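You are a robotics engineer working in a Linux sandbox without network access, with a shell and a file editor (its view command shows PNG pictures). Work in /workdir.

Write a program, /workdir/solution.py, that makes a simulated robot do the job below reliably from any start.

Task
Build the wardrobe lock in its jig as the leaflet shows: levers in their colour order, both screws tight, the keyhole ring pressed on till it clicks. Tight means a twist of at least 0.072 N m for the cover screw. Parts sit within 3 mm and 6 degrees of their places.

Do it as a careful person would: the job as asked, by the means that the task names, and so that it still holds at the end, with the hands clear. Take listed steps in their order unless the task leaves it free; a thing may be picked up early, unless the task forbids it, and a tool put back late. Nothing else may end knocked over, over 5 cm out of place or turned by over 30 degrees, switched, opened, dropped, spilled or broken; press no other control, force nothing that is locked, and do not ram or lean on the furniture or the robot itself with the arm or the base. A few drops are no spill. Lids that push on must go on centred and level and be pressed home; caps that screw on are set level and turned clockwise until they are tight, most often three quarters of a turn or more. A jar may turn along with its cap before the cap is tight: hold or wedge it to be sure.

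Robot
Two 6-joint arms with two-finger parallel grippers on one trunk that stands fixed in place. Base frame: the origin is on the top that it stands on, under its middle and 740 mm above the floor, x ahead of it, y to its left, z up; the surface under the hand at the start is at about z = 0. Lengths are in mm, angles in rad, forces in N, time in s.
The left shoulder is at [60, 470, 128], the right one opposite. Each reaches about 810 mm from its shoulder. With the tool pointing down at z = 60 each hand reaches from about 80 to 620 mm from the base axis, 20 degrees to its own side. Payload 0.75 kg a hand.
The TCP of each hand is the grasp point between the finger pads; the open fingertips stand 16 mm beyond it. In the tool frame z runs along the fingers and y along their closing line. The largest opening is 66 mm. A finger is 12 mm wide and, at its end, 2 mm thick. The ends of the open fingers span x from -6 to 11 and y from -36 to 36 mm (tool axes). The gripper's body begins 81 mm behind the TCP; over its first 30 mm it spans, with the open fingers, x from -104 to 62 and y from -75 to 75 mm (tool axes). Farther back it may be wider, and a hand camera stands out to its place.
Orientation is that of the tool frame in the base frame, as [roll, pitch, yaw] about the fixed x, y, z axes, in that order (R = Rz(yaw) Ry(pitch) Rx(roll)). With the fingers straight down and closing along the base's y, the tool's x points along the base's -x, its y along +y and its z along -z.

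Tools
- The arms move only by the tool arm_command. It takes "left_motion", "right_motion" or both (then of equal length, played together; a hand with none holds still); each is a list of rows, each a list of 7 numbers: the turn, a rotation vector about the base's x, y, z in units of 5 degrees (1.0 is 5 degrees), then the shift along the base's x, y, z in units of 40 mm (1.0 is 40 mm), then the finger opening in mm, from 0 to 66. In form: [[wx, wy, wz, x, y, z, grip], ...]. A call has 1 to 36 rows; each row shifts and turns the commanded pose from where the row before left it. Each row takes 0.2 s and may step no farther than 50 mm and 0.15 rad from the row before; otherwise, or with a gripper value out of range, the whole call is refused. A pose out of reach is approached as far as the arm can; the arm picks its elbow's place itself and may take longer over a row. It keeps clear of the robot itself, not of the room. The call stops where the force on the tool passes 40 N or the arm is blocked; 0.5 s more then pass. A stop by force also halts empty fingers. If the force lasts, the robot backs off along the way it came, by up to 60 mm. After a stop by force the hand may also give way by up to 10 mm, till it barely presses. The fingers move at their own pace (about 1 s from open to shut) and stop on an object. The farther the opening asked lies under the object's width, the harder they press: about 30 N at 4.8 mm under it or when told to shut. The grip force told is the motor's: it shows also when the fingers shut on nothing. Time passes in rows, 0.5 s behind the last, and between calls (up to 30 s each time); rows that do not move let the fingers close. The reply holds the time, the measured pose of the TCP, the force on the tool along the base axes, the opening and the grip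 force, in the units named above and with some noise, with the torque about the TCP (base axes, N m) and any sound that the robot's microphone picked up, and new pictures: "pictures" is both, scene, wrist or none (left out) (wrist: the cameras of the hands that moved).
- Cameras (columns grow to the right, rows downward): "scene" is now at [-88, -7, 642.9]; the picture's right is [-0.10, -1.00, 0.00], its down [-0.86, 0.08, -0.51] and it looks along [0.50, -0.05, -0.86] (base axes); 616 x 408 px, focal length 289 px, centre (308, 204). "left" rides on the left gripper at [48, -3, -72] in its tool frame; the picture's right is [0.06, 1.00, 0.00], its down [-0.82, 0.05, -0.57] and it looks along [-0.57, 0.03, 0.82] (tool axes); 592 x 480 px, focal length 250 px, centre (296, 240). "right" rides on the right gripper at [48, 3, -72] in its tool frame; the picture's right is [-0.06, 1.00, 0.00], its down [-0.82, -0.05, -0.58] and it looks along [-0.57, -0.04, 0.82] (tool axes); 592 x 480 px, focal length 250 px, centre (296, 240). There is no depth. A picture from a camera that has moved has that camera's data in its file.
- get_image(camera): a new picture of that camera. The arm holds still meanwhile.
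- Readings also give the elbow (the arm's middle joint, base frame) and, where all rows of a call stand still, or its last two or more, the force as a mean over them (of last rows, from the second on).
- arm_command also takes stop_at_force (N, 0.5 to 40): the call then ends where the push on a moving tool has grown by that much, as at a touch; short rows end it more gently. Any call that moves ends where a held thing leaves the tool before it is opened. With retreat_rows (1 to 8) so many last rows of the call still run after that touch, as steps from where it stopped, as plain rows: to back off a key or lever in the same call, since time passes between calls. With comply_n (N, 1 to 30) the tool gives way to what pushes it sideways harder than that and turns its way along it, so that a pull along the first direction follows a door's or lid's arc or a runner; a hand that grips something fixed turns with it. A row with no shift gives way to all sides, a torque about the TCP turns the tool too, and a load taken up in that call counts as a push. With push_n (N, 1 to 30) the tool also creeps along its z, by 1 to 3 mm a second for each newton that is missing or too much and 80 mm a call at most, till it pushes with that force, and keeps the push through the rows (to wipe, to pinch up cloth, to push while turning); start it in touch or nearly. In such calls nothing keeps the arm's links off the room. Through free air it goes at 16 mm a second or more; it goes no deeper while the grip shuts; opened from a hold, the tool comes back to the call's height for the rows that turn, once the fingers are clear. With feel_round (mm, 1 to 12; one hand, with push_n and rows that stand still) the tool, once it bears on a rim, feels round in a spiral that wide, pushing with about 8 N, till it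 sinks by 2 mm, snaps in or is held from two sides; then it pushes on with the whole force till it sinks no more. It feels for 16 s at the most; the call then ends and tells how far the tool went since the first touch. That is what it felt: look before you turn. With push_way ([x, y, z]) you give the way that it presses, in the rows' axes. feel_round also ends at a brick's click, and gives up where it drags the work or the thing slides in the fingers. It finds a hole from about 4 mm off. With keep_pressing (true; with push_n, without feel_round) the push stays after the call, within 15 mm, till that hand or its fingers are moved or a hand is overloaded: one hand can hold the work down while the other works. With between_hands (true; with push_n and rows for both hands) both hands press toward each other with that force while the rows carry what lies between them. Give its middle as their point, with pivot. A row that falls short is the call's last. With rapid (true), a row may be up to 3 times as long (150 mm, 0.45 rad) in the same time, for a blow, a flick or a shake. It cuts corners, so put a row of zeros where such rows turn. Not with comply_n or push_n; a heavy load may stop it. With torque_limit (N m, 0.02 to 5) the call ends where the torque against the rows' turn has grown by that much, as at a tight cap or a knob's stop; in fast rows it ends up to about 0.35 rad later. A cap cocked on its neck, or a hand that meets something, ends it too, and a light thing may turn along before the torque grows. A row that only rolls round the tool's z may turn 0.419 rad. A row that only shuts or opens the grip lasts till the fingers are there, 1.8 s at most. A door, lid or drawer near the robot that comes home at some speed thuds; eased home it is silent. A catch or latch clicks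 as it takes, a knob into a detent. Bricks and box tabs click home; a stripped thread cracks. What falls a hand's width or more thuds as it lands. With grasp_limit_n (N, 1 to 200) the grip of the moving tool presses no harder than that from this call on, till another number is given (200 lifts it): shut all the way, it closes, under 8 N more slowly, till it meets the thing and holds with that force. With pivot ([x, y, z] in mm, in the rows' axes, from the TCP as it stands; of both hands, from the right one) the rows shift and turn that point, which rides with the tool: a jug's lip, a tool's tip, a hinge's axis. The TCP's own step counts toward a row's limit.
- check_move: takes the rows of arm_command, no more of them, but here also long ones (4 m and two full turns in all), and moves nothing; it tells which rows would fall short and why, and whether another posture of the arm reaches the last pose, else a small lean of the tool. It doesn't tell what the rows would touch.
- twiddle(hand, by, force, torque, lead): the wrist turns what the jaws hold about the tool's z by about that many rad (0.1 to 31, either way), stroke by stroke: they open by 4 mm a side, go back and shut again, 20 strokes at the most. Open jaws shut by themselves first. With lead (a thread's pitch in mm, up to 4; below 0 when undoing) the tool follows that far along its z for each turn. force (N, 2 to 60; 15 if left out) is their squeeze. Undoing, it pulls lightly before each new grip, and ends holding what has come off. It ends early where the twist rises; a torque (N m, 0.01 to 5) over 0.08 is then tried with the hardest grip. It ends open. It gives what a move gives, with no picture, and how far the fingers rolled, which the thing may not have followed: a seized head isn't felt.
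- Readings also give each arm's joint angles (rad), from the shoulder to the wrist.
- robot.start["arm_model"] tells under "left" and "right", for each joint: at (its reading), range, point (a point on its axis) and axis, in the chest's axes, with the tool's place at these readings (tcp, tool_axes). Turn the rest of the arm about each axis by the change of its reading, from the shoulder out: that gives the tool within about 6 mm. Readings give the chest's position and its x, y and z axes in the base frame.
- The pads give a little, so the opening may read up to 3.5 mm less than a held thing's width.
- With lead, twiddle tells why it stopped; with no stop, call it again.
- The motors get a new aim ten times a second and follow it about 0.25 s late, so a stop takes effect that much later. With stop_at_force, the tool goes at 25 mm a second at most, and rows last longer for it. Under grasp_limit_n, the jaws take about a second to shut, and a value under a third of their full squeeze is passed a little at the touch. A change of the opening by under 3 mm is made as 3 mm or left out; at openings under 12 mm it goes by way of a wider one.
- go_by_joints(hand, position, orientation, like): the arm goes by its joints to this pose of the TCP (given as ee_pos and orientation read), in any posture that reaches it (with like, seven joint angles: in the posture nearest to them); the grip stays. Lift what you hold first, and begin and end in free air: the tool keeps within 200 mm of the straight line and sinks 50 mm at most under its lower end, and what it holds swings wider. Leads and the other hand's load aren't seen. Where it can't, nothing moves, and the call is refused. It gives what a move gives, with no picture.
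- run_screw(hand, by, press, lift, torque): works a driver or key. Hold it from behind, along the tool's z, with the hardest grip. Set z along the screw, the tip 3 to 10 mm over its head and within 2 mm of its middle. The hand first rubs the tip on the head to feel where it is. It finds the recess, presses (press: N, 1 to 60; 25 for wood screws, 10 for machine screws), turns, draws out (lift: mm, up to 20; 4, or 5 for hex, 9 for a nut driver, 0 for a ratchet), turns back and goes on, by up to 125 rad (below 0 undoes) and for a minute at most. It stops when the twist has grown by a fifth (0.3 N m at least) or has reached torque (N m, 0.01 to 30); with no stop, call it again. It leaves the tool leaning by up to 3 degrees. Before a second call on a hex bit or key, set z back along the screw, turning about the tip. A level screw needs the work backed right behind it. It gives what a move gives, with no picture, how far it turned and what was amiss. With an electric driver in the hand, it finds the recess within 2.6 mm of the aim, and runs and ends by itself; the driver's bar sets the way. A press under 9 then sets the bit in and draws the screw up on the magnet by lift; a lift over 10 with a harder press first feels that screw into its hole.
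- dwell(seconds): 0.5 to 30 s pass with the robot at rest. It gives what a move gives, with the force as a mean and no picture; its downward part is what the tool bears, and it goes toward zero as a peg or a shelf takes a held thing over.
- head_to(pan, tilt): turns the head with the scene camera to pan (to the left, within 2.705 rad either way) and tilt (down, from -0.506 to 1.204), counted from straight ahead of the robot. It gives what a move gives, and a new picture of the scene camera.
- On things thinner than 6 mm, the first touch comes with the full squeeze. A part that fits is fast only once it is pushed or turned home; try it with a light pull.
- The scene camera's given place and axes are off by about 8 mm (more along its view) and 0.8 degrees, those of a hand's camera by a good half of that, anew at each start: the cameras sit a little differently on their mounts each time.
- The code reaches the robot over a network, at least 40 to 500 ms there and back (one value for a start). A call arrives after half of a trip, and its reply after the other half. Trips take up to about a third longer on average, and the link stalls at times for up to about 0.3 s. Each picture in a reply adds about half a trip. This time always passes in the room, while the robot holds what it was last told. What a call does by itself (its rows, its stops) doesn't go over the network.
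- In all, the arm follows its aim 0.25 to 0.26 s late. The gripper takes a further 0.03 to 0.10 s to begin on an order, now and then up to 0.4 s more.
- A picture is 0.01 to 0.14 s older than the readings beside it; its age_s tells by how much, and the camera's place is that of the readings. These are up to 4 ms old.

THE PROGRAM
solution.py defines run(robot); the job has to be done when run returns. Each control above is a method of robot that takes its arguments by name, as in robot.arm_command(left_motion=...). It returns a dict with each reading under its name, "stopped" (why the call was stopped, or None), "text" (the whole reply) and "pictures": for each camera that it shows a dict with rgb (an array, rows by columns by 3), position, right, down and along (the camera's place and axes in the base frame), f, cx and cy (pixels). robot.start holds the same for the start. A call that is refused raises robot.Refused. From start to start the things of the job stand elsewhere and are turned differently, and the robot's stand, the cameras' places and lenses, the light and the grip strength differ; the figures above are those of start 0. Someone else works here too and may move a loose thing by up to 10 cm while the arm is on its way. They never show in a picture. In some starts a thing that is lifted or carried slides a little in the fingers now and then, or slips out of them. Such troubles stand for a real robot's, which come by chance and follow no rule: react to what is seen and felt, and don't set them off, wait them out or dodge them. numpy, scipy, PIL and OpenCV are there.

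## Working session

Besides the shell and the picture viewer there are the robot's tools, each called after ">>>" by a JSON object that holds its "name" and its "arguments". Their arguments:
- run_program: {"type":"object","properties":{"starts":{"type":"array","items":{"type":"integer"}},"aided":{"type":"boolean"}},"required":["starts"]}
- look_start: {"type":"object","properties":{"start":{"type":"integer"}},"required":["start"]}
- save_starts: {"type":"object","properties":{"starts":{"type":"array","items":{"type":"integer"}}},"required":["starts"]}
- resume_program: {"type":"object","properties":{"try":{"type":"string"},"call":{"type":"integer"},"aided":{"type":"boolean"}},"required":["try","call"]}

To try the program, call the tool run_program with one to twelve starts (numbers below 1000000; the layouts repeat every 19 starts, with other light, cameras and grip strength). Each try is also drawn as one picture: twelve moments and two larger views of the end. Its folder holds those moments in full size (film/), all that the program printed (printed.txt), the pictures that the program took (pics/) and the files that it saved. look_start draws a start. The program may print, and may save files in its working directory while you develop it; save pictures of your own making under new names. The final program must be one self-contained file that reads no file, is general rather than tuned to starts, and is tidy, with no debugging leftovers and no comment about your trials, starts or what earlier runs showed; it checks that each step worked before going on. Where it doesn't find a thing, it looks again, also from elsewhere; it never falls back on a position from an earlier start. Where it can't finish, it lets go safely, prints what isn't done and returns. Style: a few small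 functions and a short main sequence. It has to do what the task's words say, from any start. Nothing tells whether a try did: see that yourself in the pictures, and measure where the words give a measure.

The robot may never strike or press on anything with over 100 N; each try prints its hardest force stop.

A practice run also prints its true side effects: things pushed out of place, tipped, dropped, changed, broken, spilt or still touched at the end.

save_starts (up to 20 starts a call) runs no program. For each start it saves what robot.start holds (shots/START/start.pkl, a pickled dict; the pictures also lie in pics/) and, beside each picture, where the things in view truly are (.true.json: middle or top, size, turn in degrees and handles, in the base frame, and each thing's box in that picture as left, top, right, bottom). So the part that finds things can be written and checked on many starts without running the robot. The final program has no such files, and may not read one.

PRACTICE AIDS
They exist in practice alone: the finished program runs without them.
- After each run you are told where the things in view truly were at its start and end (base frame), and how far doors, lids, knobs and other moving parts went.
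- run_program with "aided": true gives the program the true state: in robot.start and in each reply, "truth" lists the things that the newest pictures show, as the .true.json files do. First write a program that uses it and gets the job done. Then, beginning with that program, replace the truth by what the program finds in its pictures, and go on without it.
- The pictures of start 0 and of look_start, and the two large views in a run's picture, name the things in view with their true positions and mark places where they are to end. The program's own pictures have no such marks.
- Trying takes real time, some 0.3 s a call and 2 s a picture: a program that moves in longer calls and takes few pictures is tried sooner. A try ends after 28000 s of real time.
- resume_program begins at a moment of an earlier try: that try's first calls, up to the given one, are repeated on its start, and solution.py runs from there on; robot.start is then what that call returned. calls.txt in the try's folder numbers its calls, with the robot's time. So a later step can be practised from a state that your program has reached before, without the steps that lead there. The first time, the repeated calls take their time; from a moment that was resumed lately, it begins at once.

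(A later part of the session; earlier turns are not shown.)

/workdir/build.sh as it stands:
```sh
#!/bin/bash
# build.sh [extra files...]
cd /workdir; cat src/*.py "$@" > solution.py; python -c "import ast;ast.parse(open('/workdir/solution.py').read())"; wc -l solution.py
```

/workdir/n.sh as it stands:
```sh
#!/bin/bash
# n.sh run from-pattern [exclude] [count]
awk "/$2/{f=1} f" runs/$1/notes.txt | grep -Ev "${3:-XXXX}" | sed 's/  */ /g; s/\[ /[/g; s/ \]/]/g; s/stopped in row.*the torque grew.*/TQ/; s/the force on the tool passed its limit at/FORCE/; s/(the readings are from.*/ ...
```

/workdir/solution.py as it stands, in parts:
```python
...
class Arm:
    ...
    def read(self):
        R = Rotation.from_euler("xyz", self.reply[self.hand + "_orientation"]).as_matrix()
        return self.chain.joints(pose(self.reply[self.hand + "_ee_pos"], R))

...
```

```bash
cd /workdir && cat src/70_* src/80_* src/85_* src/90_*
```

```text
# ---------------------------------------------------------------- taking and seating a part

def holding(arm, part):
    return -min(4, 0.2 * part.width) < arm.width - part.width < min(3.5, 0.15 * part.width)


def take(bench, arm, part, T, grasp):
    """Pick the part up. False if that failed and the hand is empty and clear, None if the part is not there."""
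    arm.opening = min(OPEN, part.width + APPROACH)
    bench.go(arm, raised(T @ grasp, 26))
    view = arm.look()
    fit = locate([view], part.shape, [T], 12, spread(4, 1, 1, 3), bench.solids())
    note(' hover', fit.score, fit.count, (fit.T - T)[:3, 3])  #D
    if fit.score < part.plain - 0.05:
        return None
    tool = fit.T @ grasp
    if arm.settle(raised(tool, 18), tolerance=0.9) and (left := arm.lower(tool, 2)) < part.depth + 0.5:
        arm.rest_on_friction()
        arm.grip(0)
        note(' grip', left, arm.width, (inv(tool) @ arm.tool)[:3, 3])  #D
        if holding(arm, part):
            held = inv(arm.tool) @ fit.T
            arm.held = shift(y=-apply(held, part.grip)[1]) @ held
            bench.origins.setdefault(part, (fit.T, arm.held))
            if not (arm.lift(40) and holding(arm, part)):
                raise Slipped(arm, fit.T)
            return True
        arm.grip(part.width + APPROACH)
    else: note(' blocked', (inv(tool) @ arm.tool)[:3, 3])  #D
    arm.lift(40)
    return False


def bare_spots(bench):
    """Places in the middle of the table, those that look the most like bare wood first."""
    clutter = np.ones(TABLE.shape[:2], "f4")
    for view in bench.views:
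        pixels = view.project(TABLE)
        seen = open_table(bench) & (view.sample(view.free, pixels) > 0) & (norm(TABLE - view.eye, axis=2) < 450)
        clutter[seen] = np.minimum(clutter, norm(view.sample(view.contrast, pixels), axis=2))[seen]
    for _, _, (low, _, high, _) in TRAYS.slabs:
        at = apply(inv(bench.jig), TABLE)[..., :2]
        clutter[((at > low) & (at < high)).all(2)] = 1
    clutter = cv2.dilate(cv2.blur(clutter, (3, 3)), np.ones((31, 31))) + (norm(TABLE - (260, 0, 0), axis=2) / 900) ** 2
    return TABLE[::20, ::20].reshape(-1, 3)[clutter[::20, ::20].ravel().argsort()]


def let_go(arm, opening):
    arm.held = None
    arm.rest_on_friction()
    arm.grip(opening)
    arm.lift(45)


def layings(part, held):
    """The ways to lay the held part on the table with the hand on top, each with a cost.

    A round part may also be let go aslant, to fall on its side. The last resort is to leave the part as it hangs.
    """
    ways = [(part.rests[0], 0)] * (part.shape is not SCREW) + [(DOWN @ held, 80)]
    for tilt, cost in [(tilt_of(part.rests[0]) or 90, 0), (125, 20)] * part.round:
        ways.append((min((turn("y", tilt) @ turn("z", spin) for spin in range(0, 360, 10)), key=lambda R: (R @ inv(held))[2, 2]), cost))
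    return [(pose(-apply(R, part.middle) * (1, 1, 0)) @ resting(part, R), cost) for R, cost in ways]


def set_down(bench, arm, part):
    """Lay the held part where it can be taken in a better way. Returns its new pose."""
    def cost(choice):
        place, extra = choice
        strain = bench.strain(arm, place @ inv(arm.held), 55)
        strain += max(0, *(shape.depth(apply(inv(bench.jig) @ place, part.shape.points)) for shape in (JIG, TRAYS)))
        return extra + strain + (min((plan[0] for plan in plans(bench, part, place, relay=25)), default=30) if extra + 10 * strain < 50 else 50)
    choices = [(pose(spot) @ turn("z", yaw) @ lying, extra) for spot in bare_spots(bench)[:4]
               for lying, extra in layings(part, arm.held) for yaw in range(0, 360, 45)]
    place = min(choices, key=cost)[0]
    note(' relay', cost((place, 0)), place[:3, 3], tilt_of(place))  #D
    bench.go(arm, raised(place @ inv(arm.held), 25))
    arm.lower(place @ inv(arm.held), 4)
    let_go(arm, part.width + APPROACH)
    return place


def fetch(bench, part, last=None):
    """Pick the part up in a way that suits its use. Returns the arm."""
    failed, mistaken, relay = [], [], RELAY
    for attempt in range(8):
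        last = find(bench, part, last, mistaken)
        if not (ways := plans(bench, part, last, failed, relay)):
            mistaken.append(last)
            continue
        cost, arm, grasp = ways[0]
        note(' plan', arm.hand, cost, np.degrees(np.arctan2(grasp[2, 0], -grasp[2, 2])))  #D
        if not (taken := take(bench, arm, part, last, grasp)):
            mistaken += [last] * (taken is None and attempt > 0)
            failed.append(last @ grasp)
        elif placing(bench, arm, part, inv(arm.held))[0] < relay + 2:
            return arm
        else:
            last, relay = set_down(bench, arm, part), relay + RELAY
    raise Unfinished(f"the {part.name} could not be picked up")


def sight_lock(bench, view, hand=()):
    """The poses of the jig and of the lock's frame in the view, the latter by the case and the cover if they are there."""
    fits = [locate([view], JIG, [bench.jig], span, spread(2, 1, 0.5, 1), bench.solids()[1:] + list(hand), keep=1) for span in (0, 5)]
    jig = lock = max(fits, key=lambda fit: fit.merit - 0.015 * norm((fit.T - bench.jig)[:3, 3])).T
    for part, T in bench.built.items():
        if part.shape in (CASE, COVER):
            others = [solid for solid in bench.solids(jig) if solid[0] is not part.shape] + list(hand)
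            T = fit_edges([view], part.shape, jig @ T, spread(0.4, 0.2, 0.15, 0.3), others, (2, 1.5, 1, 1, 0.7, 0.7)).T
            lock = T @ inv(part.seat)
    return jig, lock


def sight_held(arm, view, part):
    """Correct the part's pose in the fingers, where it may have slid or swivelled."""
    if not holding(arm, part):
        raise Slipped(arm, arm.tool @ arm.held)
    T, about = arm.tool @ arm.held, arm.tool @ pose(apply(arm.held, part.grip))
    swivel = 0.1 if part.shape is SCREW else 1  # a screw is seen end on, which tells nothing of its lean
    sigma = [1.5, 0.7, 0.8, *rad([1.5, 1.5, 3]) * swivel]

    def merit(fit):
        slide = to_twist(inv(about) @ fit.T @ inv(T) @ about) / [3, 0.7, 3, *rad([2, 15 * swivel, 4])]
        return fit.merit - 0.04 * norm(slide)
    fits = [fit_edges([view], part.shape, T, sigma, reaches=(reach, 2, 1.5, 1, 1, 0.7, 0.7), about=about) for reach in (2, 4)]
    if max(fits, key=merit).score < part.plain + 0.12:
        slid = [about @ shift(x, 0, z) @ turn("y", a * swivel) @ inv(about) @ T
                for x in (-3, 0, 3) for z in (-3, 0, 3) for a in range(-24, 25, 6)]
        fits += [fit_edges([view], part.shape, guess, sigma, reaches=(2, 1.5, 1, 1, 0.7, 0.7), about=about)
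                 for guess in search_edges(view, part.shape, slid, lattice(1.2, 0.6), keep=5)]
    fit = max(fits, key=merit)
    note(' held', fit.score, fit.count, tw(inv(about) @ fit.T @ inv(T) @ about), true(part))  #D
    arm.held = inv(arm.tool) @ fit.T


def line_up(bench, arm, part, seat):
    """Bring the held part just over its seat. Returns the tool's pose at the seat, or None if that failed."""
    for attempt in range(5):
        view = arm.look()
        sight_held(arm, view, part)
        goal = sight_lock(bench, view, [(part.shape, arm.tool @ arm.held)])[1] @ seat @ inv(arm.held)
        keys = apply(arm.held, part.keys)
        miss = apply(arm.tool, keys) - apply(goal, keys)
        note(' miss', miss.ravel())  #D
        if attempt and norm(miss[:, :2], axis=1).max() < part.play * (1.3 + 0.4 * attempt):
            return goal
        if not np.isfinite(bench.strain(arm, goal)):
            return None
        arm.settle(raised(goal, part.entry + 9), keys, tolerance=part.play)
    return None


def slide_on(bench, arm, part, seat):
    """Lower the held part onto its pins, as far as the fingers have room. True once it is on."""
    for _ in range(4):
        if (goal := line_up(bench, arm, part, seat)) is None:
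            break
        short = clash(goal, part, bench.solids(), RELEASE)
        left = arm.lower(raised(goal, short), part.entry - short, search=True)
        note(' lower', short, left, (apply(arm.tool @ arm.held, part.keys) - apply(goal @ arm.held, part.keys))[:, :2].ravel())  #D
        if left < min(3, 0.3 * part.entry):
            return True
        arm.lift(20)
    return False


def feel_in(bench, arm, screw, seat):
    """Touch the cover with the held screw, then seek its hole until it sinks well below that. True once it is in."""
    sunk = None
    for _ in range(6):
        if (goal := line_up(bench, arm, screw, shift(y=7 * (sunk is None)) @ seat)) is None:
            break
        if sunk is None:
            sunk = raised(goal, arm.lower(goal, screw.entry + 2) - 4.4)
        elif arm.lower(sunk, 6, search=True) < 1:
            return True
        arm.lift(15)
    return False


def put(bench, arm, part):
    """Carry the held part to its seat and set it in. False if it would not go in."""
    tool = placing(bench, arm, part, inv(arm.held))[1]
    seat = part.seat @ turn("z", yaw_of(inv(bench.jig) @ tool @ arm.held) * part.round)
    bench.go(arm, raised(tool, part.entry + 14))
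    return (feel_in if part.shape is SCREW else slide_on)(bench, arm, part, seat)


def shows_through(view, shape, T, solids):
    """How plainly the view shows the solids' edges that the shape would hide at T."""
    found = [np.zeros(20)]
    for other, place in solids:
        points, tangents = visible_edges(view, other, place, solids)
        hidden = shape.hides(apply(inv(T) @ place, points), apply(inv(T), view.eye))
        if hidden.any():
            offset, strength, _ = edge_terms(view, points[hidden], tangents[hidden], place, 1)
            found.append(strength * np.exp(-0.5 * offset ** 2))
    return np.concatenate(found).mean()


def sight_seat(bench, view, part, seat):
    """The part's pose in the jig's frame if the view shows it on the seat, else None."""
    jig, lock = sight_lock(bench, view)
    seat, solids = lock @ seat, bench.solids(jig)
    fit = locate([view], part.shape, [seat], 1, spread(0.7, 2, 2, 3), solids, np.arange(0, part.entry + 2, 1.5))
    keys = [part.middle] if part.round else part.keys
    off = norm(np.cross(apply(fit.T - seat, keys), unit(apply(seat, keys) - view.eye)), axis=1).max()
    askew = max(tilt_of(inv(seat) @ fit.T), abs(yaw_of(inv(seat) @ fit.T)) * (not part.round))
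    sure = judge([view], part, fit).belief if "lever" in part.name else fit.score + 0.1 * part.round
    hollow = part.shape is COVER and shows_through(view, COVER, fit.T, solids) > 0.45
    note('seated', sure, 'off', off, 'askew', askew, hollow, true(part))  #D
    return inv(jig) @ fit.T if sure > 0.55 and off < part.leeway and askew < 5.5 and not hollow else None


def seated(bench, arm, part, seat=None):
    """Look at the lock from aslant, in doubt from two sides. If the part is in place, note it as built."""
    seat, middle = part.seat if seat is None else seat, apply(bench.jig, (0, 0, 15))
    choices = [(cost, T, unit(apply(T, arm.mount[:3, 3]) - middle)) for cost, T in bench.viewpoints(arm, middle, 165)]
    costs = np.array([cost + 12 * abs(ray[2] - 0.88) + 0.2 * norm(arm.joints(T) - arm.aim) + 2 * abs(T[:3, 1] @ bench.jig[:3, 1])
                      for cost, T, ray in choices])
    bench.built.pop(part, None)
    for _ in range(2):
        _, T, way = choices[costs.argmin()]
        view = bench.view_from(arm, T)
        if (place := sight_seat(bench, view, part, seat)) is not None:
            bench.built[part], bench.lock_views = place if part.shape in (CASE, COVER) else seat, [view]
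            return True
        costs += [4 * ray @ way for _, _, ray in choices]
    return False


def install(bench, part, last=None):
    """Put the part in its place and see that it sits there."""
    for _ in range(6):
        try:
            arm = fetch(bench, part, last)
            if not put(bench, arm, part):
                last = set_down(bench, arm, part)
                continue
            last = arm.tool @ arm.held
        except Slipped as slip:
            arm, last = slip.args
        let_go(arm, part.width + RELEASE)
        if norm((last - bench.jig @ part.seat)[:2, 3]) < 15 and seated(bench, arm, part):
            checkpoint(bench, part.name)  #D
            return
    raise Unfinished(f"the {part.name} could not be seated")


# ---------------------------------------------------------------- the screwdriver

def pitch_of(held):
    """The angle between the held driver and the tool's axis."""
    return np.degrees(np.arctan2(held[0, 2], -held[2, 2]))


def swing(bench, arm, corner, start, end):
    """Set the driver's tip in the corner and move the hand on an arc about it, so that the driver
    swivels between the loosened pads. start and end are its lean from upright and the grasp's pitch."""
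    poses = [corner @ turn("y", -lean) @ grasp_pose(DRIVER, 0, pitch) for lean, pitch in np.linspace(start, end, 9)]
    behind = pose(-10 * corner[:3, 0]) @ poses[0]
    bench.go(arm, raised(behind, 30))
    arm.settle(behind, tolerance=2)
    arm.send(sum((arm.rows(arm.joints(T), 4) for T in poses), []), grasp_limit_n=12)
    note('  swung', tw(inv(poses[-1]) @ arm.tool), arm.width)  #D
    arm.send(arm.rest(5), grasp_limit_n=200)


def sight_driver(arm):
    """Correct the driver's pose in the fingers."""
    about, T = arm.tool @ pose(apply(arm.held, DRIVER.grip)), arm.tool @ arm.held
    if not holding(arm, DRIVER):
        raise Slipped(arm, T)
    slid = [about @ shift(x, 0, z) @ turn("y", a) @ turn("x", b) @ inv(about) @ T
            for x in (-6, -3, 0, 3) for z in (-4, 0, 4) for a in range(-8, 9, 2) for b in (-2, 0, 2)]
    fit = locate([arm.look()], SCREWDRIVER, slid, 1.5, spread(1.5, 1.5, 3, 3), keep=6)
    arm.held = inv(arm.tool) @ fit.T
    note(' driver', fit.score, fit.count, arm.held[:3, 3], apply(arm.held, DRIVER.grip))  #D


def stand_driver(bench, arm):
    """Stand the held driver up along the tool's axis, against the case's wall."""
    pitch = pitch_of(arm.held)
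    swing(bench, arm, bench.jig @ DRIVER.seat, (max(10, pitch - 38), pitch), (0, -1.2))
    arm.send(arm.rows(arm.joints(pose(12 * bench.jig[:3, 0]) @ raised(arm.tool, 4)), 2))
    arm.held = shift(-3, 0, -2) @ inv(grasp_pose(DRIVER, 0, 0))
    arm.lift(45)
    sight_driver(arm)


def return_driver(bench, arm):
    """Lay the driver down where it was at first. Returns its pose."""
    home, first = bench.origins[DRIVER]
    roll = np.degrees(np.arcsin((home @ inv(first))[2, 1]))
    corner = shift(*home[:2, 3], 3) @ turn("z", np.degrees(np.arctan2(-home[1, 2], -home[0, 2]))) @ turn("x", roll)
    swing(bench, arm, corner, (max(20, pitch_of(arm.held) - 20), pitch_of(arm.held)), (85, pitch_of(first)))
    let_go(arm, DRIVER.width + APPROACH)
    return home


# ---------------------------------------------------------------- turning and pressing

TRAVEL = 5.7  # of a screw, from where its thread takes until it is down
WOUND = -2.75  # the last joint's angle, counted clockwise, at which a stroke begins
FIRM = 0.18  # N m at the wrist: what the screws need, the wrist's own friction and a margin


def over(arm, tip, point, roll):
    """The tool's pose with the tip on the point, the wrist as straight above it as the arm allows, and the last joint at roll."""
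    wrist = shift(z=-arm.chain.hand)
    reach = apply(inv(wrist), tip)
    across = np.cross(unit((point - arm.chain.shoulder) * (1, 1, 0)), (0, 0, 1))
    for lean in range(9):
        T = pose(point) @ turn(across, lean) @ DOWN @ shift(z=-norm(reach)) @ inv(wrist)
        if within_reach(arm.joints(raised(T, 12))):
            break
    T = arm.tool_at(np.r_[arm.joints(T)[:5], roll * arm.chain.sense])
    return T @ wrist @ from_twist(np.r_[0, 0, 0, np.cross(unit(reach), (0, 0, 1))]) @ inv(wrist)


def hover(bench, tip, place, opening, roll):
    """Bring the handier arm's open fingers over a place in the lock. Returns the arm and its tool's pose there."""
    point = apply(bench.jig, place)
    arm = min(bench.arms, key=lambda arm: bench.strain(arm, over(arm, tip, point, roll)) + norm(arm.chain.shoulder - point) / 100)
    arm.opening = opening
    bench.go(arm, raised(over(arm, tip, point, roll), 30))
    return arm, over(arm, tip, apply(sight_lock(bench, arm.look())[1], place), roll)


def square(bench, cover):
    """Line the cover up with the case by closing the fingers across both, at the end that its pins leave loose.

    False if it is not in place then.
    """
    grasp = [shift(-33, 0, RIM) @ turn("z", yaw) @ turn("y", pitch) @ DOWN @ pose((0, 0, 3) - TIP)
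             for pitch in (0, -10, 10, -20, 20) for yaw in (0, 180)]
    arm, grasp = min(((arm, T) for arm in bench.arms for T in grasp), key=lambda way: bench.strain(way[0], bench.jig @ way[1]) + 9 * way[1][2, 0] ** 2)
    arm.opening = OPEN
    bench.go(arm, raised(bench.jig @ grasp, 30))
    T = bench.solids(sight_lock(bench, arm.look())[0])[1][1] @ grasp
    arm.settle(raised(T, 14))
    left = arm.lower(T, 3)
    arm.rest_on_friction()
    arm.grip(0)
    note(' square', left, arm.width, tw(inv(T) @ arm.tool), tw(inv(bench.built[case] @ cover.seat) @ bench.built[cover]))  #D
    let_go(arm, OPEN)
    return seated(bench, arm, cover)


def run_down(bench, screw):
    """Turn the screw down with the fingers until it bears on the cover. False if it is not in its hole then."""
    pinch = np.array([0.5, 0, 16])
    arm, T = hover(bench, pinch, (*screw.seat[:2, 3], RIM + 3), 18, WOUND)
    for _ in range(2):
        arm.settle(raised(T, 14), [pinch], tolerance=0.8)
        arm.lower(T, 2)
        arm.rest_on_friction()
        for _ in range(4):
            arm.spin(0, -2 * WOUND)
            note('  spun', arm.width, apply(arm.tool, pinch) - apply(T, pinch), np.degrees(arm.read[5]), arm.twist)  #D
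            arm.spin(18, 2 * WOUND)
        arm.lift(20)
    return seated(bench, arm, screw, shift(z=-TRAVEL) @ screw.seat)


def aim_driver(bench, arm, screw):
    """Bring the driver's tip just over the screw. Returns the tool's pose on the screw."""
    place = apply(screw.seat, (0, 0, 12 - TRAVEL))
    head = apply(bench.jig, place)
    for height, tolerance in ((12, 2), (7, 0.6)):
        arm.settle(raised(over(arm, arm.held[:3, 3], head, WOUND), height), [arm.held[:3, 3]], tolerance, rise=14)
        sight_driver(arm)
        head = apply(sight_lock(bench, arm.view(), [(SCREWDRIVER, arm.tool @ arm.held)])[1], place)
        note(' tip', (arm.tool @ arm.held)[:3, 3] - head)  #D
    return over(arm, arm.held[:3, 3], head, WOUND)


def stroke(arm, tip, T):
    """Bear on the screw with the driver's tip and turn step by step. True once the screw is tight."""
    arm.lower(T)
    arm.send(arm.rows(arm.aim + arm.load(7, tip), 3))
    start = apply(arm.tool, tip)
    for _ in range(27):
        arm.send(arm.rolling(0.2, tip))
        note('  rolled', apply(arm.tool, tip) - apply(T, tip), arm.twist)  #D
        if norm((apply(arm.tool, tip) - start)[:2]) > 4:
            return False
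        if arm.twist > 0.7 * FIRM and np.mean([arm.send(arm.rest()) * arm.twist for _ in range(5)]) > FIRM:
            return True
    return False


def drive(bench, arm, loose):
    """Tighten the loose screws with the held driver, striking each off the list once it is tight."""
    for _ in range(16):
        if not loose:
            return
        if abs(pitch_of(arm.held)) > 14:
            stand_driver(bench, arm)
            continue
        T = aim_driver(bench, arm, loose[0])
        loose[:] = loose[1:] + loose[:1] * (not stroke(arm, arm.held[:3, 3], T))
        arm.send(arm.rows(np.r_[arm.aim[:5], arm.read[5] - 0.02 * arm.chain.sense]))
        arm.lift(22)
        arm.look(); note(' stroke', len(loose), screws())  #D


def tighten(bench, screws):
    """Tighten the screws with the driver, put the driver back and see that it lies there."""
    loose, last = list(screws), None
    for _ in range(5):
        try:
            arm = fetch(bench, DRIVER, last)
            drive(bench, arm, loose)
            home = return_driver(bench, arm)
            last = find(bench, DRIVER, home)
            if norm(apply(last - home, (0, 0, 100))) < 35 and last[:3, 2] @ home[:3, 2] > 0.93:
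                break
        except Slipped as slip:
            arm, last = slip.args
            let_go(arm, OPEN)
    else:
        raise Unfinished("the screwdriver could not be kept in hand")
    if loose:
        raise Unfinished(f"the {loose[0].name} is not tight")


def press_home(bench, ring):
    """Press on the ring's top with the fingertips until it clicks. False if it is not in place then."""
    for force in (20, 30, 30, 30):
        arm, T = hover(bench, TIP, apply(ring.seat, (0, 0, 8)), 13.5, 0)
        arm.settle(raised(T, 14), tolerance=0.7)
        arm.lower(raised(T, 1))
        arm.send(arm.rest(20), push_n=force, push_way=[0, 0, -1])
        note('  pressed', force, tw(inv(T) @ arm.tool), arm.reply[arm.hand + '_contact_force'], arm.width)  #D
        arm.aim = arm.read
        arm.lift(45)
        if not seated(bench, arm, ring):
            return False
        if any(arm.clicked for arm in bench.arms):
            return True
    raise Unfinished("the keyhole ring did not click")


# ---------------------------------------------------------------- the job

def secure(bench, part, work):
    """Do the work that fixes a seated part, and seat the part anew if that unseats it."""
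    for _ in range(3):
        if work(bench, part):
            checkpoint(bench, part.name + ' secured')  #D
            return
        install(bench, part, bench.jig @ part.seat)
    raise Unfinished(f"the {part.name} does not stay in place")


def build(bench, parts):
    *works, cover, first, second, ring = parts
    bench.clear()
    calibrate(bench)
    survey(bench)
    checkpoint(bench, 'survey')  #D
    for part in (*works, cover):
        install(bench, part)
    secure(bench, cover, square)
    survey(bench)
    for screw in (first, second):
        install(bench, screw)
    for screw in (first, second):
        secure(bench, screw, run_down)
    tighten(bench, (first, second))
    checkpoint(bench, 'tight')  #D
    for arm in bench.arms:
        arm.clicked = False
    install(bench, ring)
    secure(bench, ring, press_home)


def run(robot):
    bench, parts = Bench(robot), list_parts()
    LOG['bench'] = bench  #D
    try:
        build(bench, parts)
        print("Done: the lock is built, both screws are tight and the keyhole ring has clicked.")
    except (Unfinished, robot.Refused) as problem:
        missing = [part.name for part in parts if part not in bench.built]
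        print(f"Not done: {problem}. Parts that are not in the lock: {', '.join(missing) or 'none'}.")
        for arm in bench.arms:
            if arm.held is not None:
                arm.held = None
                arm.lower(shift(z=TIP[2] + 3))
                let_go(arm, arm.width + APPROACH)
    bench.clear()
```

```bash
cd /workdir && sed -i "s/, tw(inv(bench.built\[case\] @ cover.seat) @ bench.built\[cover\]))  #D/)  #D/" src/85_fasten.py && ./build.sh hooks.py drops.py && (python -m pyflakes solution.py || true) && cat > names.py <<'E'
import ast,builtins,sys,symtable
src=open(sys.argv[1] if len(sys.argv)>1 else 'solution.py').read()
top=symtable.symtable(src,'s','exec')
defined={s.get_name() for s in top.get_symbols() if s.is_assigned() or s.is_imported() or s.is_namespace()}
used=set()
def walk(t):
    for s in t.get_symbols():
        if (s.is_global() or t is top) and s.is_referenced():
            used.add(s.get_name())
            if s.get_name() not in defined and not hasattr(builtins,s.get_name()): print('undefined',s.get_name(),'in',t.get_name(),t.get_lineno())
    for c in t.get_children(): walk(c)
walk(top)
print('unused globals',sorted(defined-used))
for f in ast.walk(ast.parse(src)):
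    if isinstance(f,ast.FunctionDef):
        st={n.id for n in ast.walk(f) if isinstance(n,ast.Name) and isinstance(n.ctx,ast.Store)}|{a.arg for a in f.args.args}
        ld={n.id for n in ast.walk(f) if isinstance(n,ast.Name) and isinstance(n.ctx,ast.Load)}
        if st-ld-{'_','self'}: print('unused in',f.name,st-ld-{'_','self'})
E
python names.py
```

```text
1948 solution.py
unused globals ['_calibrate', 'extra', 'os', 'restore']
unused in survey {'cost'}
unused in note {'s'}
python3.13: No module named pyflakes
```

>>> {"name": "run_program", "arguments": {"starts": [0,1,2], "aided": true}}

```text
start 0: the program ran to its end; ended at 2021 s after 390 calls; force stops 0; side effects: none; picture: runs/050_start0/film.png
truly, at the start (base frame, mm): lock case middle [212.0, -105.0, 21.0], turned 3.0 degrees; lock bolt middle [363.0, -289.0, 31.0], turned -90.0 degrees; key barrel middle [120.0, -156.0, 14.0], turned 167.0 degrees; red lock lever middle [401.0, 208.0, 23.0], turned -90.0 degrees; white lock lever middle [282.0, 108.0, 23.0], turned -90.0 degrees; blue lock lever middle [344.0, 191.0, 23.0], turned -81.0 degrees; purple lock lever middle [402.0, 108.0, 23.0], turned -90.0 degrees; green lock lever middle [284.0, 208.0, 23.0], turned -88.0 degrees; black lock lever middle [341.0, 108.0, 23.0], turned -90.0 degrees; lock cover middle [438.0, -290.0, 23.0], turned -90.0 degrees; cover screw middle [509.0, -290.0, 4.0], turned -59.0 degrees; cover screw middle [488.0, -180.0, 4.0], turned 63.0 degrees; keyhole ring middle [478.0, -73.0, 4.0], turned -143.0 degrees; lock leaflet middle [629.0, -46.0, 133.0], turned -91.0 degrees; cross screwdriver middle [287.0, -436.0, 15.0], turned -20.0 degrees; new spring middle [293.0, 460.0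, 20.0], turned -90.0 degrees
truly, at the end (base frame, mm): lock case middle [303.0, -81.0, 27.0], turned -91.0 degrees; lock bolt middle [300.0, -49.0, 31.0], turned -99.0 degrees; guide sleeve middle [93.0, -38.0, 9.0], turned -107.0 degrees; key barrel middle [120.0, -156.0, 14.0], turned 167.0 degrees; red lock lever middle [401.0, 208.0, 23.0], turned -90.0 degrees; white lock lever middle [282.0, 108.0, 23.0], turned -90.0 degrees; blue lock lever middle [344.0, 191.0, 23.0], turned -81.0 degrees; purple lock lever middle [402.0, 108.0, 23.0], turned -90.0 degrees; green lock lever middle [284.0, 208.0, 23.0], turned -88.0 degrees; black lock lever middle [341.0, 108.0, 23.0], turned -90.0 degrees; lock cover middle [438.0, -290.0, 23.0], turned -90.0 degrees; cover screw middle [488.0, -180.0, 4.0], turned 63.0 degrees; keyhole ring middle [478.0, -73.0, 4.0], turned -143.0 degrees; new spring middle [293.0, 460.0, 20.0], turned -90.0 degrees; cross screwdriver middle [287.0, -436.0, 15.0], turned -20.0 degrees; bridge plate middle [333.0, 640.0, 92.0], turned -90.0 degrees
Not done: the bolt was not found. Parts that are not in the lock: bolt, key barrel, guide sleeve, red lever, black lever, cover, first screw, second screw, keyhole ring.
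cpu 1670 looks 143 calls 390

start 1: the program ran to its end; ended at 1822 s after 489 calls; force stops 0; side effects: none; picture: runs/050_start1/film.png
truly, at the start (base frame, mm): lock case middle [137.0, -235.0, 26.0], turned -4.0 degrees; lock bolt middle [263.0, -189.0, 31.0], turned -90.0 degrees; guide sleeve middle [116.0, 164.0, 9.0], turned 125.0 degrees; key barrel middle [327.0, -77.0, 23.0], turned -110.0 degrees; red lock lever middle [301.0, 308.0, 23.0], turned -90.0 degrees; white lock lever middle [182.0, 208.0, 23.0], turned -90.0 degrees; blue lock lever middle [244.0, 303.0, 23.0], turned -89.0 degrees; purple lock lever middle [302.0, 208.0, 23.0], turned -90.0 degrees; green lock lever middle [183.0, 303.0, 23.0], turned -88.0 degrees; black lock lever middle [241.0, 208.0, 23.0], turned -90.0 degrees; lock cover middle [339.0, -196.0, 23.0], turned -88.0 degrees; cover screw middle [166.0, -89.0, 4.0], turned -128.0 degrees; keyhole ring middle [93.0, 29.0, 4.0], turned 165.0 degrees; lock leaflet middle [512.0, 2.0, 133.0], turned -84.0 degrees; cross screwdriver middle [195.0, -336.0, 15.0], turned 6.0 degrees; new spring middle [193.0, 560.0, 20.0], turned -90.0 degrees
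truly, at the end (base frame, mm): 
Not done: the purple lever was not found. Parts that are not in the lock: purple lever, cover, first screw, second screw, keyhole ring.
cpu 853 looks 147 calls 489

start 2: the program ran to its end; ended at 1709 s after 335 calls; force stops 0; side effects: none; picture: runs/050_start2/film.png
truly, at the start (base frame, mm): lock case middle [377.0, -123.0, 24.0], turned -18.0 degrees; lock bolt middle [313.0, -289.0, 31.0], turned -90.0 degrees; guide sleeve middle [332.0, -30.0, 9.0], turned -103.0 degrees; key barrel middle [455.0, -251.0, 14.0], turned 97.0 degrees; red lock lever middle [351.0, 208.0, 23.0], turned -90.0 degrees; white lock lever middle [236.0, 107.0, 23.0], turned -89.0 degrees; blue lock lever middle [293.0, 205.0, 23.0], turned -98.0 degrees; purple lock lever middle [350.0, 111.0, 23.0], turned -86.0 degrees; green lock lever middle [242.0, 214.0, 21.0], turned -90.0 degrees; black lock lever middle [297.0, 124.0, 23.0], turned -92.0 degrees; lock cover middle [388.0, -290.0, 23.0], turned -90.0 degrees; cover screw middle [316.0, 4.0, 4.0], turned 28.0 degrees; keyhole ring middle [422.0, 192.0, 4.0], turned 14.0 degrees; lock leaflet middle [584.0, -68.0, 133.0], turned -90.0 degrees; new spring middle [243.0, 460.0, 20.0], turned -90.0 degrees; cross screwdriver middle [322.0, -453.0, 15.0], turned 20.0 degrees
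truly, at the end (base frame, mm): lock case middle [253.0, -80.0, 27.0], turned -89.0 degrees; lock bolt middle [269.0, -52.0, 24.0], turned -75.0 degrees; key barrel middle [455.0, -251.0, 14.0], turned 97.0 degrees; red lock lever middle [351.0, 208.0, 23.0], turned -90.0 degrees; white lock lever middle [236.0, 107.0, 23.0], turned -89.0 degrees; blue lock lever middle [293.0, 205.0, 23.0], turned -98.0 degrees; purple lock lever middle [350.0, 111.0, 23.0], turned -86.0 degrees; green lock lever middle [242.0, 214.0, 21.0], turned -90.0 degrees; black lock lever middle [297.0, 124.0, 23.0], turned -92.0 degrees; lock cover middle [388.0, -290.0, 23.0], turned -90.0 degrees; cover screw middle [440.0, -299.0, 4.0], turned 118.0 degrees; keyhole ring middle [422.0, 192.0, 4.0], turned 14.0 degrees; cross screwdriver middle [322.0, -453.0, 15.0], turned 20.0 degrees; new spring middle [243.0, 460.0, 20.0], turned -90.0 degrees; latch tongue middle [293.0, 640.0, 87.0], turned -90.0 degrees; bridge plate middle [283.0, 640.0, 92.0], turned -90.0 degrees
Not done: the bolt was not found. Parts that are not in the lock: bolt, key barrel, guide sleeve, blue lever, purple lever, cover, first screw, second screw, keyhole ring.
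cpu 1440 looks 122 calls 335
```

```bash
cd /workdir; for s in 0 1 2; do echo "== $s"; ./n.sh 050_start$s "survey" "settle|miss|rolled|hover|down| held |spun|plan|grip|lower|False 0.[6-9]|seated 0.[6-9]" 42; done
```

```text
== 0
60/21 ==== done survey wall 130 cpu 25 sim 216
91/27 ==== done case wall 190 cpu 39 sim 295
137/33 seated 0.38 off 11.05 askew 1.49 False [([300, -49, 31], -99, 83)]
139/34 seated 0.26 off 11.68 askew 1.29 False [([300, -49, 31], -99, 83)]
143/36 refit bolt 0.23 [18.8 -20.2 -15.5] [([300, -49, 31], -99, 83)]
146/37 again 27 33711
146/37 change 0.54 [310. -42. 23.6]
146/37 inspect bolt True 0.58 tilt 83.91 [-1.1 1.1 -0.7] [([300, -49, 31], -99, 83)]
150/39 refit bolt 0.58 [-1.1 1.4 0.2] [([300, -49, 31], -99, 83)]
153/40 again 27 31326
153/40 change 0.55 [310. -42. 23.6]
153/40 inspect bolt True 0.62 tilt 80.81 [-0.9 1.1 1.] [([300, -49, 31], -99, 83)]
153/40 change 0.26 [276. -14. 23.6]
157/42 inspect bolt True 0.35 tilt 83.88 [-1.6 1.2 1.1] [([300, -49, 31], -99, 83)]
160/43 again 12 22401
160/43 change 0.59 [264. -98. 23.6]
164/45 inspect bolt True 0.44 tilt 84.96 [-17.7 -12. 0.6] [([300, -49, 31], -99, 83)]
164/45 change 0.58 [264. -124. 23.6]
168/47 inspect bolt True 0.70 tilt 0.47 [-38.6 -62.7 -29.8] [([300, -49, 31], -99, 83)]
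174/50 refit bolt 0.00 [-38.6 -62.7 -29.8] [([300, -49, 31], -99, 83)]
177/51 again 27 33549
177/51 change 0.55 [310. -42. 23.6]
181/53 inspect bolt True 0.59 tilt 83.89 [-1.3 1. -0.2] [([300, -49, 31], -99, 83)]
181/53 change 0.20 [354. -272. 23.6]
185/55 inspect bolt True 0.24 tilt 87.31 [67.1 -247.6 -7.7] [([300, -49, 31], -99, 83)]
188/56 again 12 24039
188/56 change 0.59 [264. -98. 23.6]
192/58 inspect bolt True 0.58 tilt 172.73 [-37.6 -33.1 0.3] [([300, -49, 31], -99, 83)]
192/58 change 0.59 [264. -122. 23.6]
192/58 inspect bolt True 0.60 tilt 176.47 [-37.3 -35. 0.1] [([300, -49, 31], -99, 83)]
196/60 refit bolt 0.53 [-36.9 -26.3 -3.] [([300, -49, 31], -99, 83)]
199/61 again 27 31545
199/61 change 0.55 [310. -42. 23.6]
203/63 inspect bolt True 0.60 tilt 80.53 [-0.7 0.9 0.5] [([300, -49, 31], -99, 83)]
203/63 change 0.20 [354. -272. 23.6]
207/65 inspect bolt True 0.27 tilt 86.95 [67.1 -247.5 -7.5] [([300, -49, 31], -99, 83)]
210/66 again 12 21021
210/66 change 0.60 [264. -102. 23.6]
214/68 inspect bolt True 0.49 tilt 84.51 [-18.5 -18. 12.] [([300, -49, 31], -99, 83)]
214/68 change 0.59 [264. -124. 23.6]
214/68 inspect bolt True 0.58 tilt 1.87 [-38.6 -63.8 -27.8] [([300, -49, 31], -99, 83)]
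217/69 again 14 27710
== 1
59/22 ==== done survey wall 125 cpu 23 sim 205
88/28 ==== done case wall 187 cpu 41 sim 278
123/34 ==== done bolt wall 237 cpu 52 sim 344
136/37 #### DROP key barrel [-27.8 19.2] 70.31
144/39 refit key barrel 0.16 [-1.4 -1. 52.1] [([159, 36, 26], -73, 0)]
149/40 again 34 9730
149/40 change 0.58 [158. 34. 45.]
149/40 inspect key barrel True 0.66 tilt 178.93 [-1.1 -1.4 -0.1] [([159, 36, 26], -73, 0)]
160/41 relay 30.09 [116.2 -103.5 20.2] 125.00
173/43 refit key barrel 0.50 [-2.8 0.1 -2.4] [([113, -107, 6], -44, 90)]
176/44 again 13 30665
176/44 change 0.77 [116. -100. 45.]
180/46 inspect key barrel True 0.60 tilt 91.81 [-2.9 0.3 -0.9] [([113, -107, 6], -44, 90)]
208/50 ==== done key barrel wall 385 cpu 77 sim 551
255/58 ==== done guide sleeve wall 480 cpu 84 sim 646
282/64 ==== done blue lever wall 533 cpu 92 sim 703
296/67 #### DROP purple lever [30.1 14.2] 80.13
303/69 refit purple lever 0.00 [236.1 25. 76.8] []
306/70 again 64 6888
306/70 change 0.60 [262. 34. 16.6]
306/70 inspect purple lever True 0.87 tilt 179.41 [277.6 23. 2.2] []
310/72 refit purple lever 0.86 [277.4 23.7 2.2] []
313/73 again 64 5856
313/73 change 0.60 [262. 34. 16.6]
313/73 inspect purple lever True 0.81 tilt 179.20 [277.4 23.6 2.1] []
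313/73 change 0.02 [210. 20. 16.6]
316/74 again 21 36142
316/74 change 0.77 [266. 34. 16.6]
316/74 inspect purple lever True 0.73 tilt 178.25 [277.4 23.6 2.] []
316/74 change 0.15 [178. -42. 16.6]
320/76 inspect purple lever True 0.00 tilt 0.00 [154.9 -43.5 18.] []
325/77 again 16 39385
325/77 change 0.16 [188. -42. 16.6]
325/77 inspect purple lever True 0.00 tilt 0.00 [164.9 -43.5 18.] []
325/77 change 0.14 [162. 8. 16.6]
330/79 inspect purple lever True 0.00 tilt 0.00 [138.9 6.5 18.] []
334/80 again 13 31521
334/80 change 0.74 [264. 32. 16.6]
339/82 inspect purple lever True 0.86 tilt 178.29 [277.6 23.4 2.7] []
339/82 change 0.15 [194. -50. 16.6]
343/84 inspect purple lever True 0.00 tilt 0.00 [170.9 -51.5 18.] []
347/85 again 19 19701
== 2
58/21 ==== done survey wall 120 cpu 22 sim 203
86/27 ==== done case wall 196 cpu 53 sim 282
100/30 #### DROP bolt [-1.9 -0.1] 74.28
105/31 seated 0.35 off 11.42 askew 1.01 False [([266, -58, 40], -85, 36)]
107/32 seated 0.26 off 15.77 askew 1.14 False [([266, -58, 40], -85, 36)]
111/34 refit bolt 0.34 [-4.7 -11.4 39.3] [([266, -58, 40], -85, 36)]
114/35 again 27 27917
114/35 change 0.53 [268. -48. 23.6]
114/35 inspect bolt True 0.69 tilt 34.81 [-2.2 2.7 0.9] [([266, -58, 40], -85, 36)]
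128/38 refit bolt 0.26 [2.7 3.5 12.] [([269, -52, 24], -75, 102)]
132/39 again 27 28522
132/39 change 0.55 [254. -46. 23.6]
132/39 inspect bolt True 0.55 tilt 105.26 [-2.8 2.3 -0.2] [([269, -52, 24], -75, 102)]
132/39 change 0.23 [222. -10. 23.6]
137/41 inspect bolt True 0.62 tilt 105.45 [-2.7 2.4 -0.2] [([269, -52, 24], -75, 102)]
142/43 refit bolt 0.68 [-2.5 2.6 -0.7] [([269, -52, 24], -75, 102)]
145/44 again 27 26226
145/44 change 0.55 [254. -46. 23.6]
145/44 inspect bolt True 0.65 tilt 105.35 [-2.5 2.6 -0.9] [([269, -52, 24], -75, 102)]
145/44 change 0.23 [222. -10. 23.6]
150/46 inspect bolt True 0.62 tilt 105.55 [-2.8 2.3 -0.2] [([269, -52, 24], -75, 102)]
154/47 again 15 29253
154/47 change 0.60 [256. -16. 23.6]
159/49 inspect bolt True 0.57 tilt 91.02 [-0.9 2.9 0.4] [([269, -52, 24], -75, 102)]
159/49 change 0.50 [290. -92. 23.6]
164/51 inspect bolt True 0.65 tilt 95.33 [-4.1 1.8 0.2] [([269, -52, 24], -75, 102)]
168/52 again 20 20493
168/52 change 0.47 [244. -16. 23.6]
172/54 inspect bolt True 0.49 tilt 87.43 [-0.2 2.3 -1.5] [([269, -52, 24], -75, 102)]
172/54 change 0.43 [290. -86. 23.6]
177/56 inspect bolt True 0.56 tilt 101.33 [-3. 1. 0.7] [([269, -52, 24], -75, 102)]
180/57 again 12 26254
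180/57 change 0.60 [290. -92. 23.6]
180/57 inspect bolt True 0.57 tilt 101.17 [-3. 3.1 -2.] [([269, -52, 24], -75, 102)]
180/57 change 0.55 [258. -138. 23.6]
184/59 inspect bolt True 0.47 tilt 13.26 [-36.7 -24.7 14.1] [([269, -52, 24], -75, 102)]
188/60 again 17 7335
188/60 change 0.38 [226. -16. 23.6]
192/62 inspect bolt True 0.46 tilt 91.01 [-38.9 -29.1 -1.5] [([269, -52, 24], -75, 102)]
192/62 change 0.31 [210. -34. 23.6]
192/62 inspect bolt True 0.47 tilt 91.06 [-38.9 -29.1 -1.4] [([269, -52, 24], -75, 102)]
219/72 !! arm_command None ["right hand out of reach, : row 20 (row 20: the arm would meet the robot's body; short by 34.0 mm and 0.087 rad)"]
```

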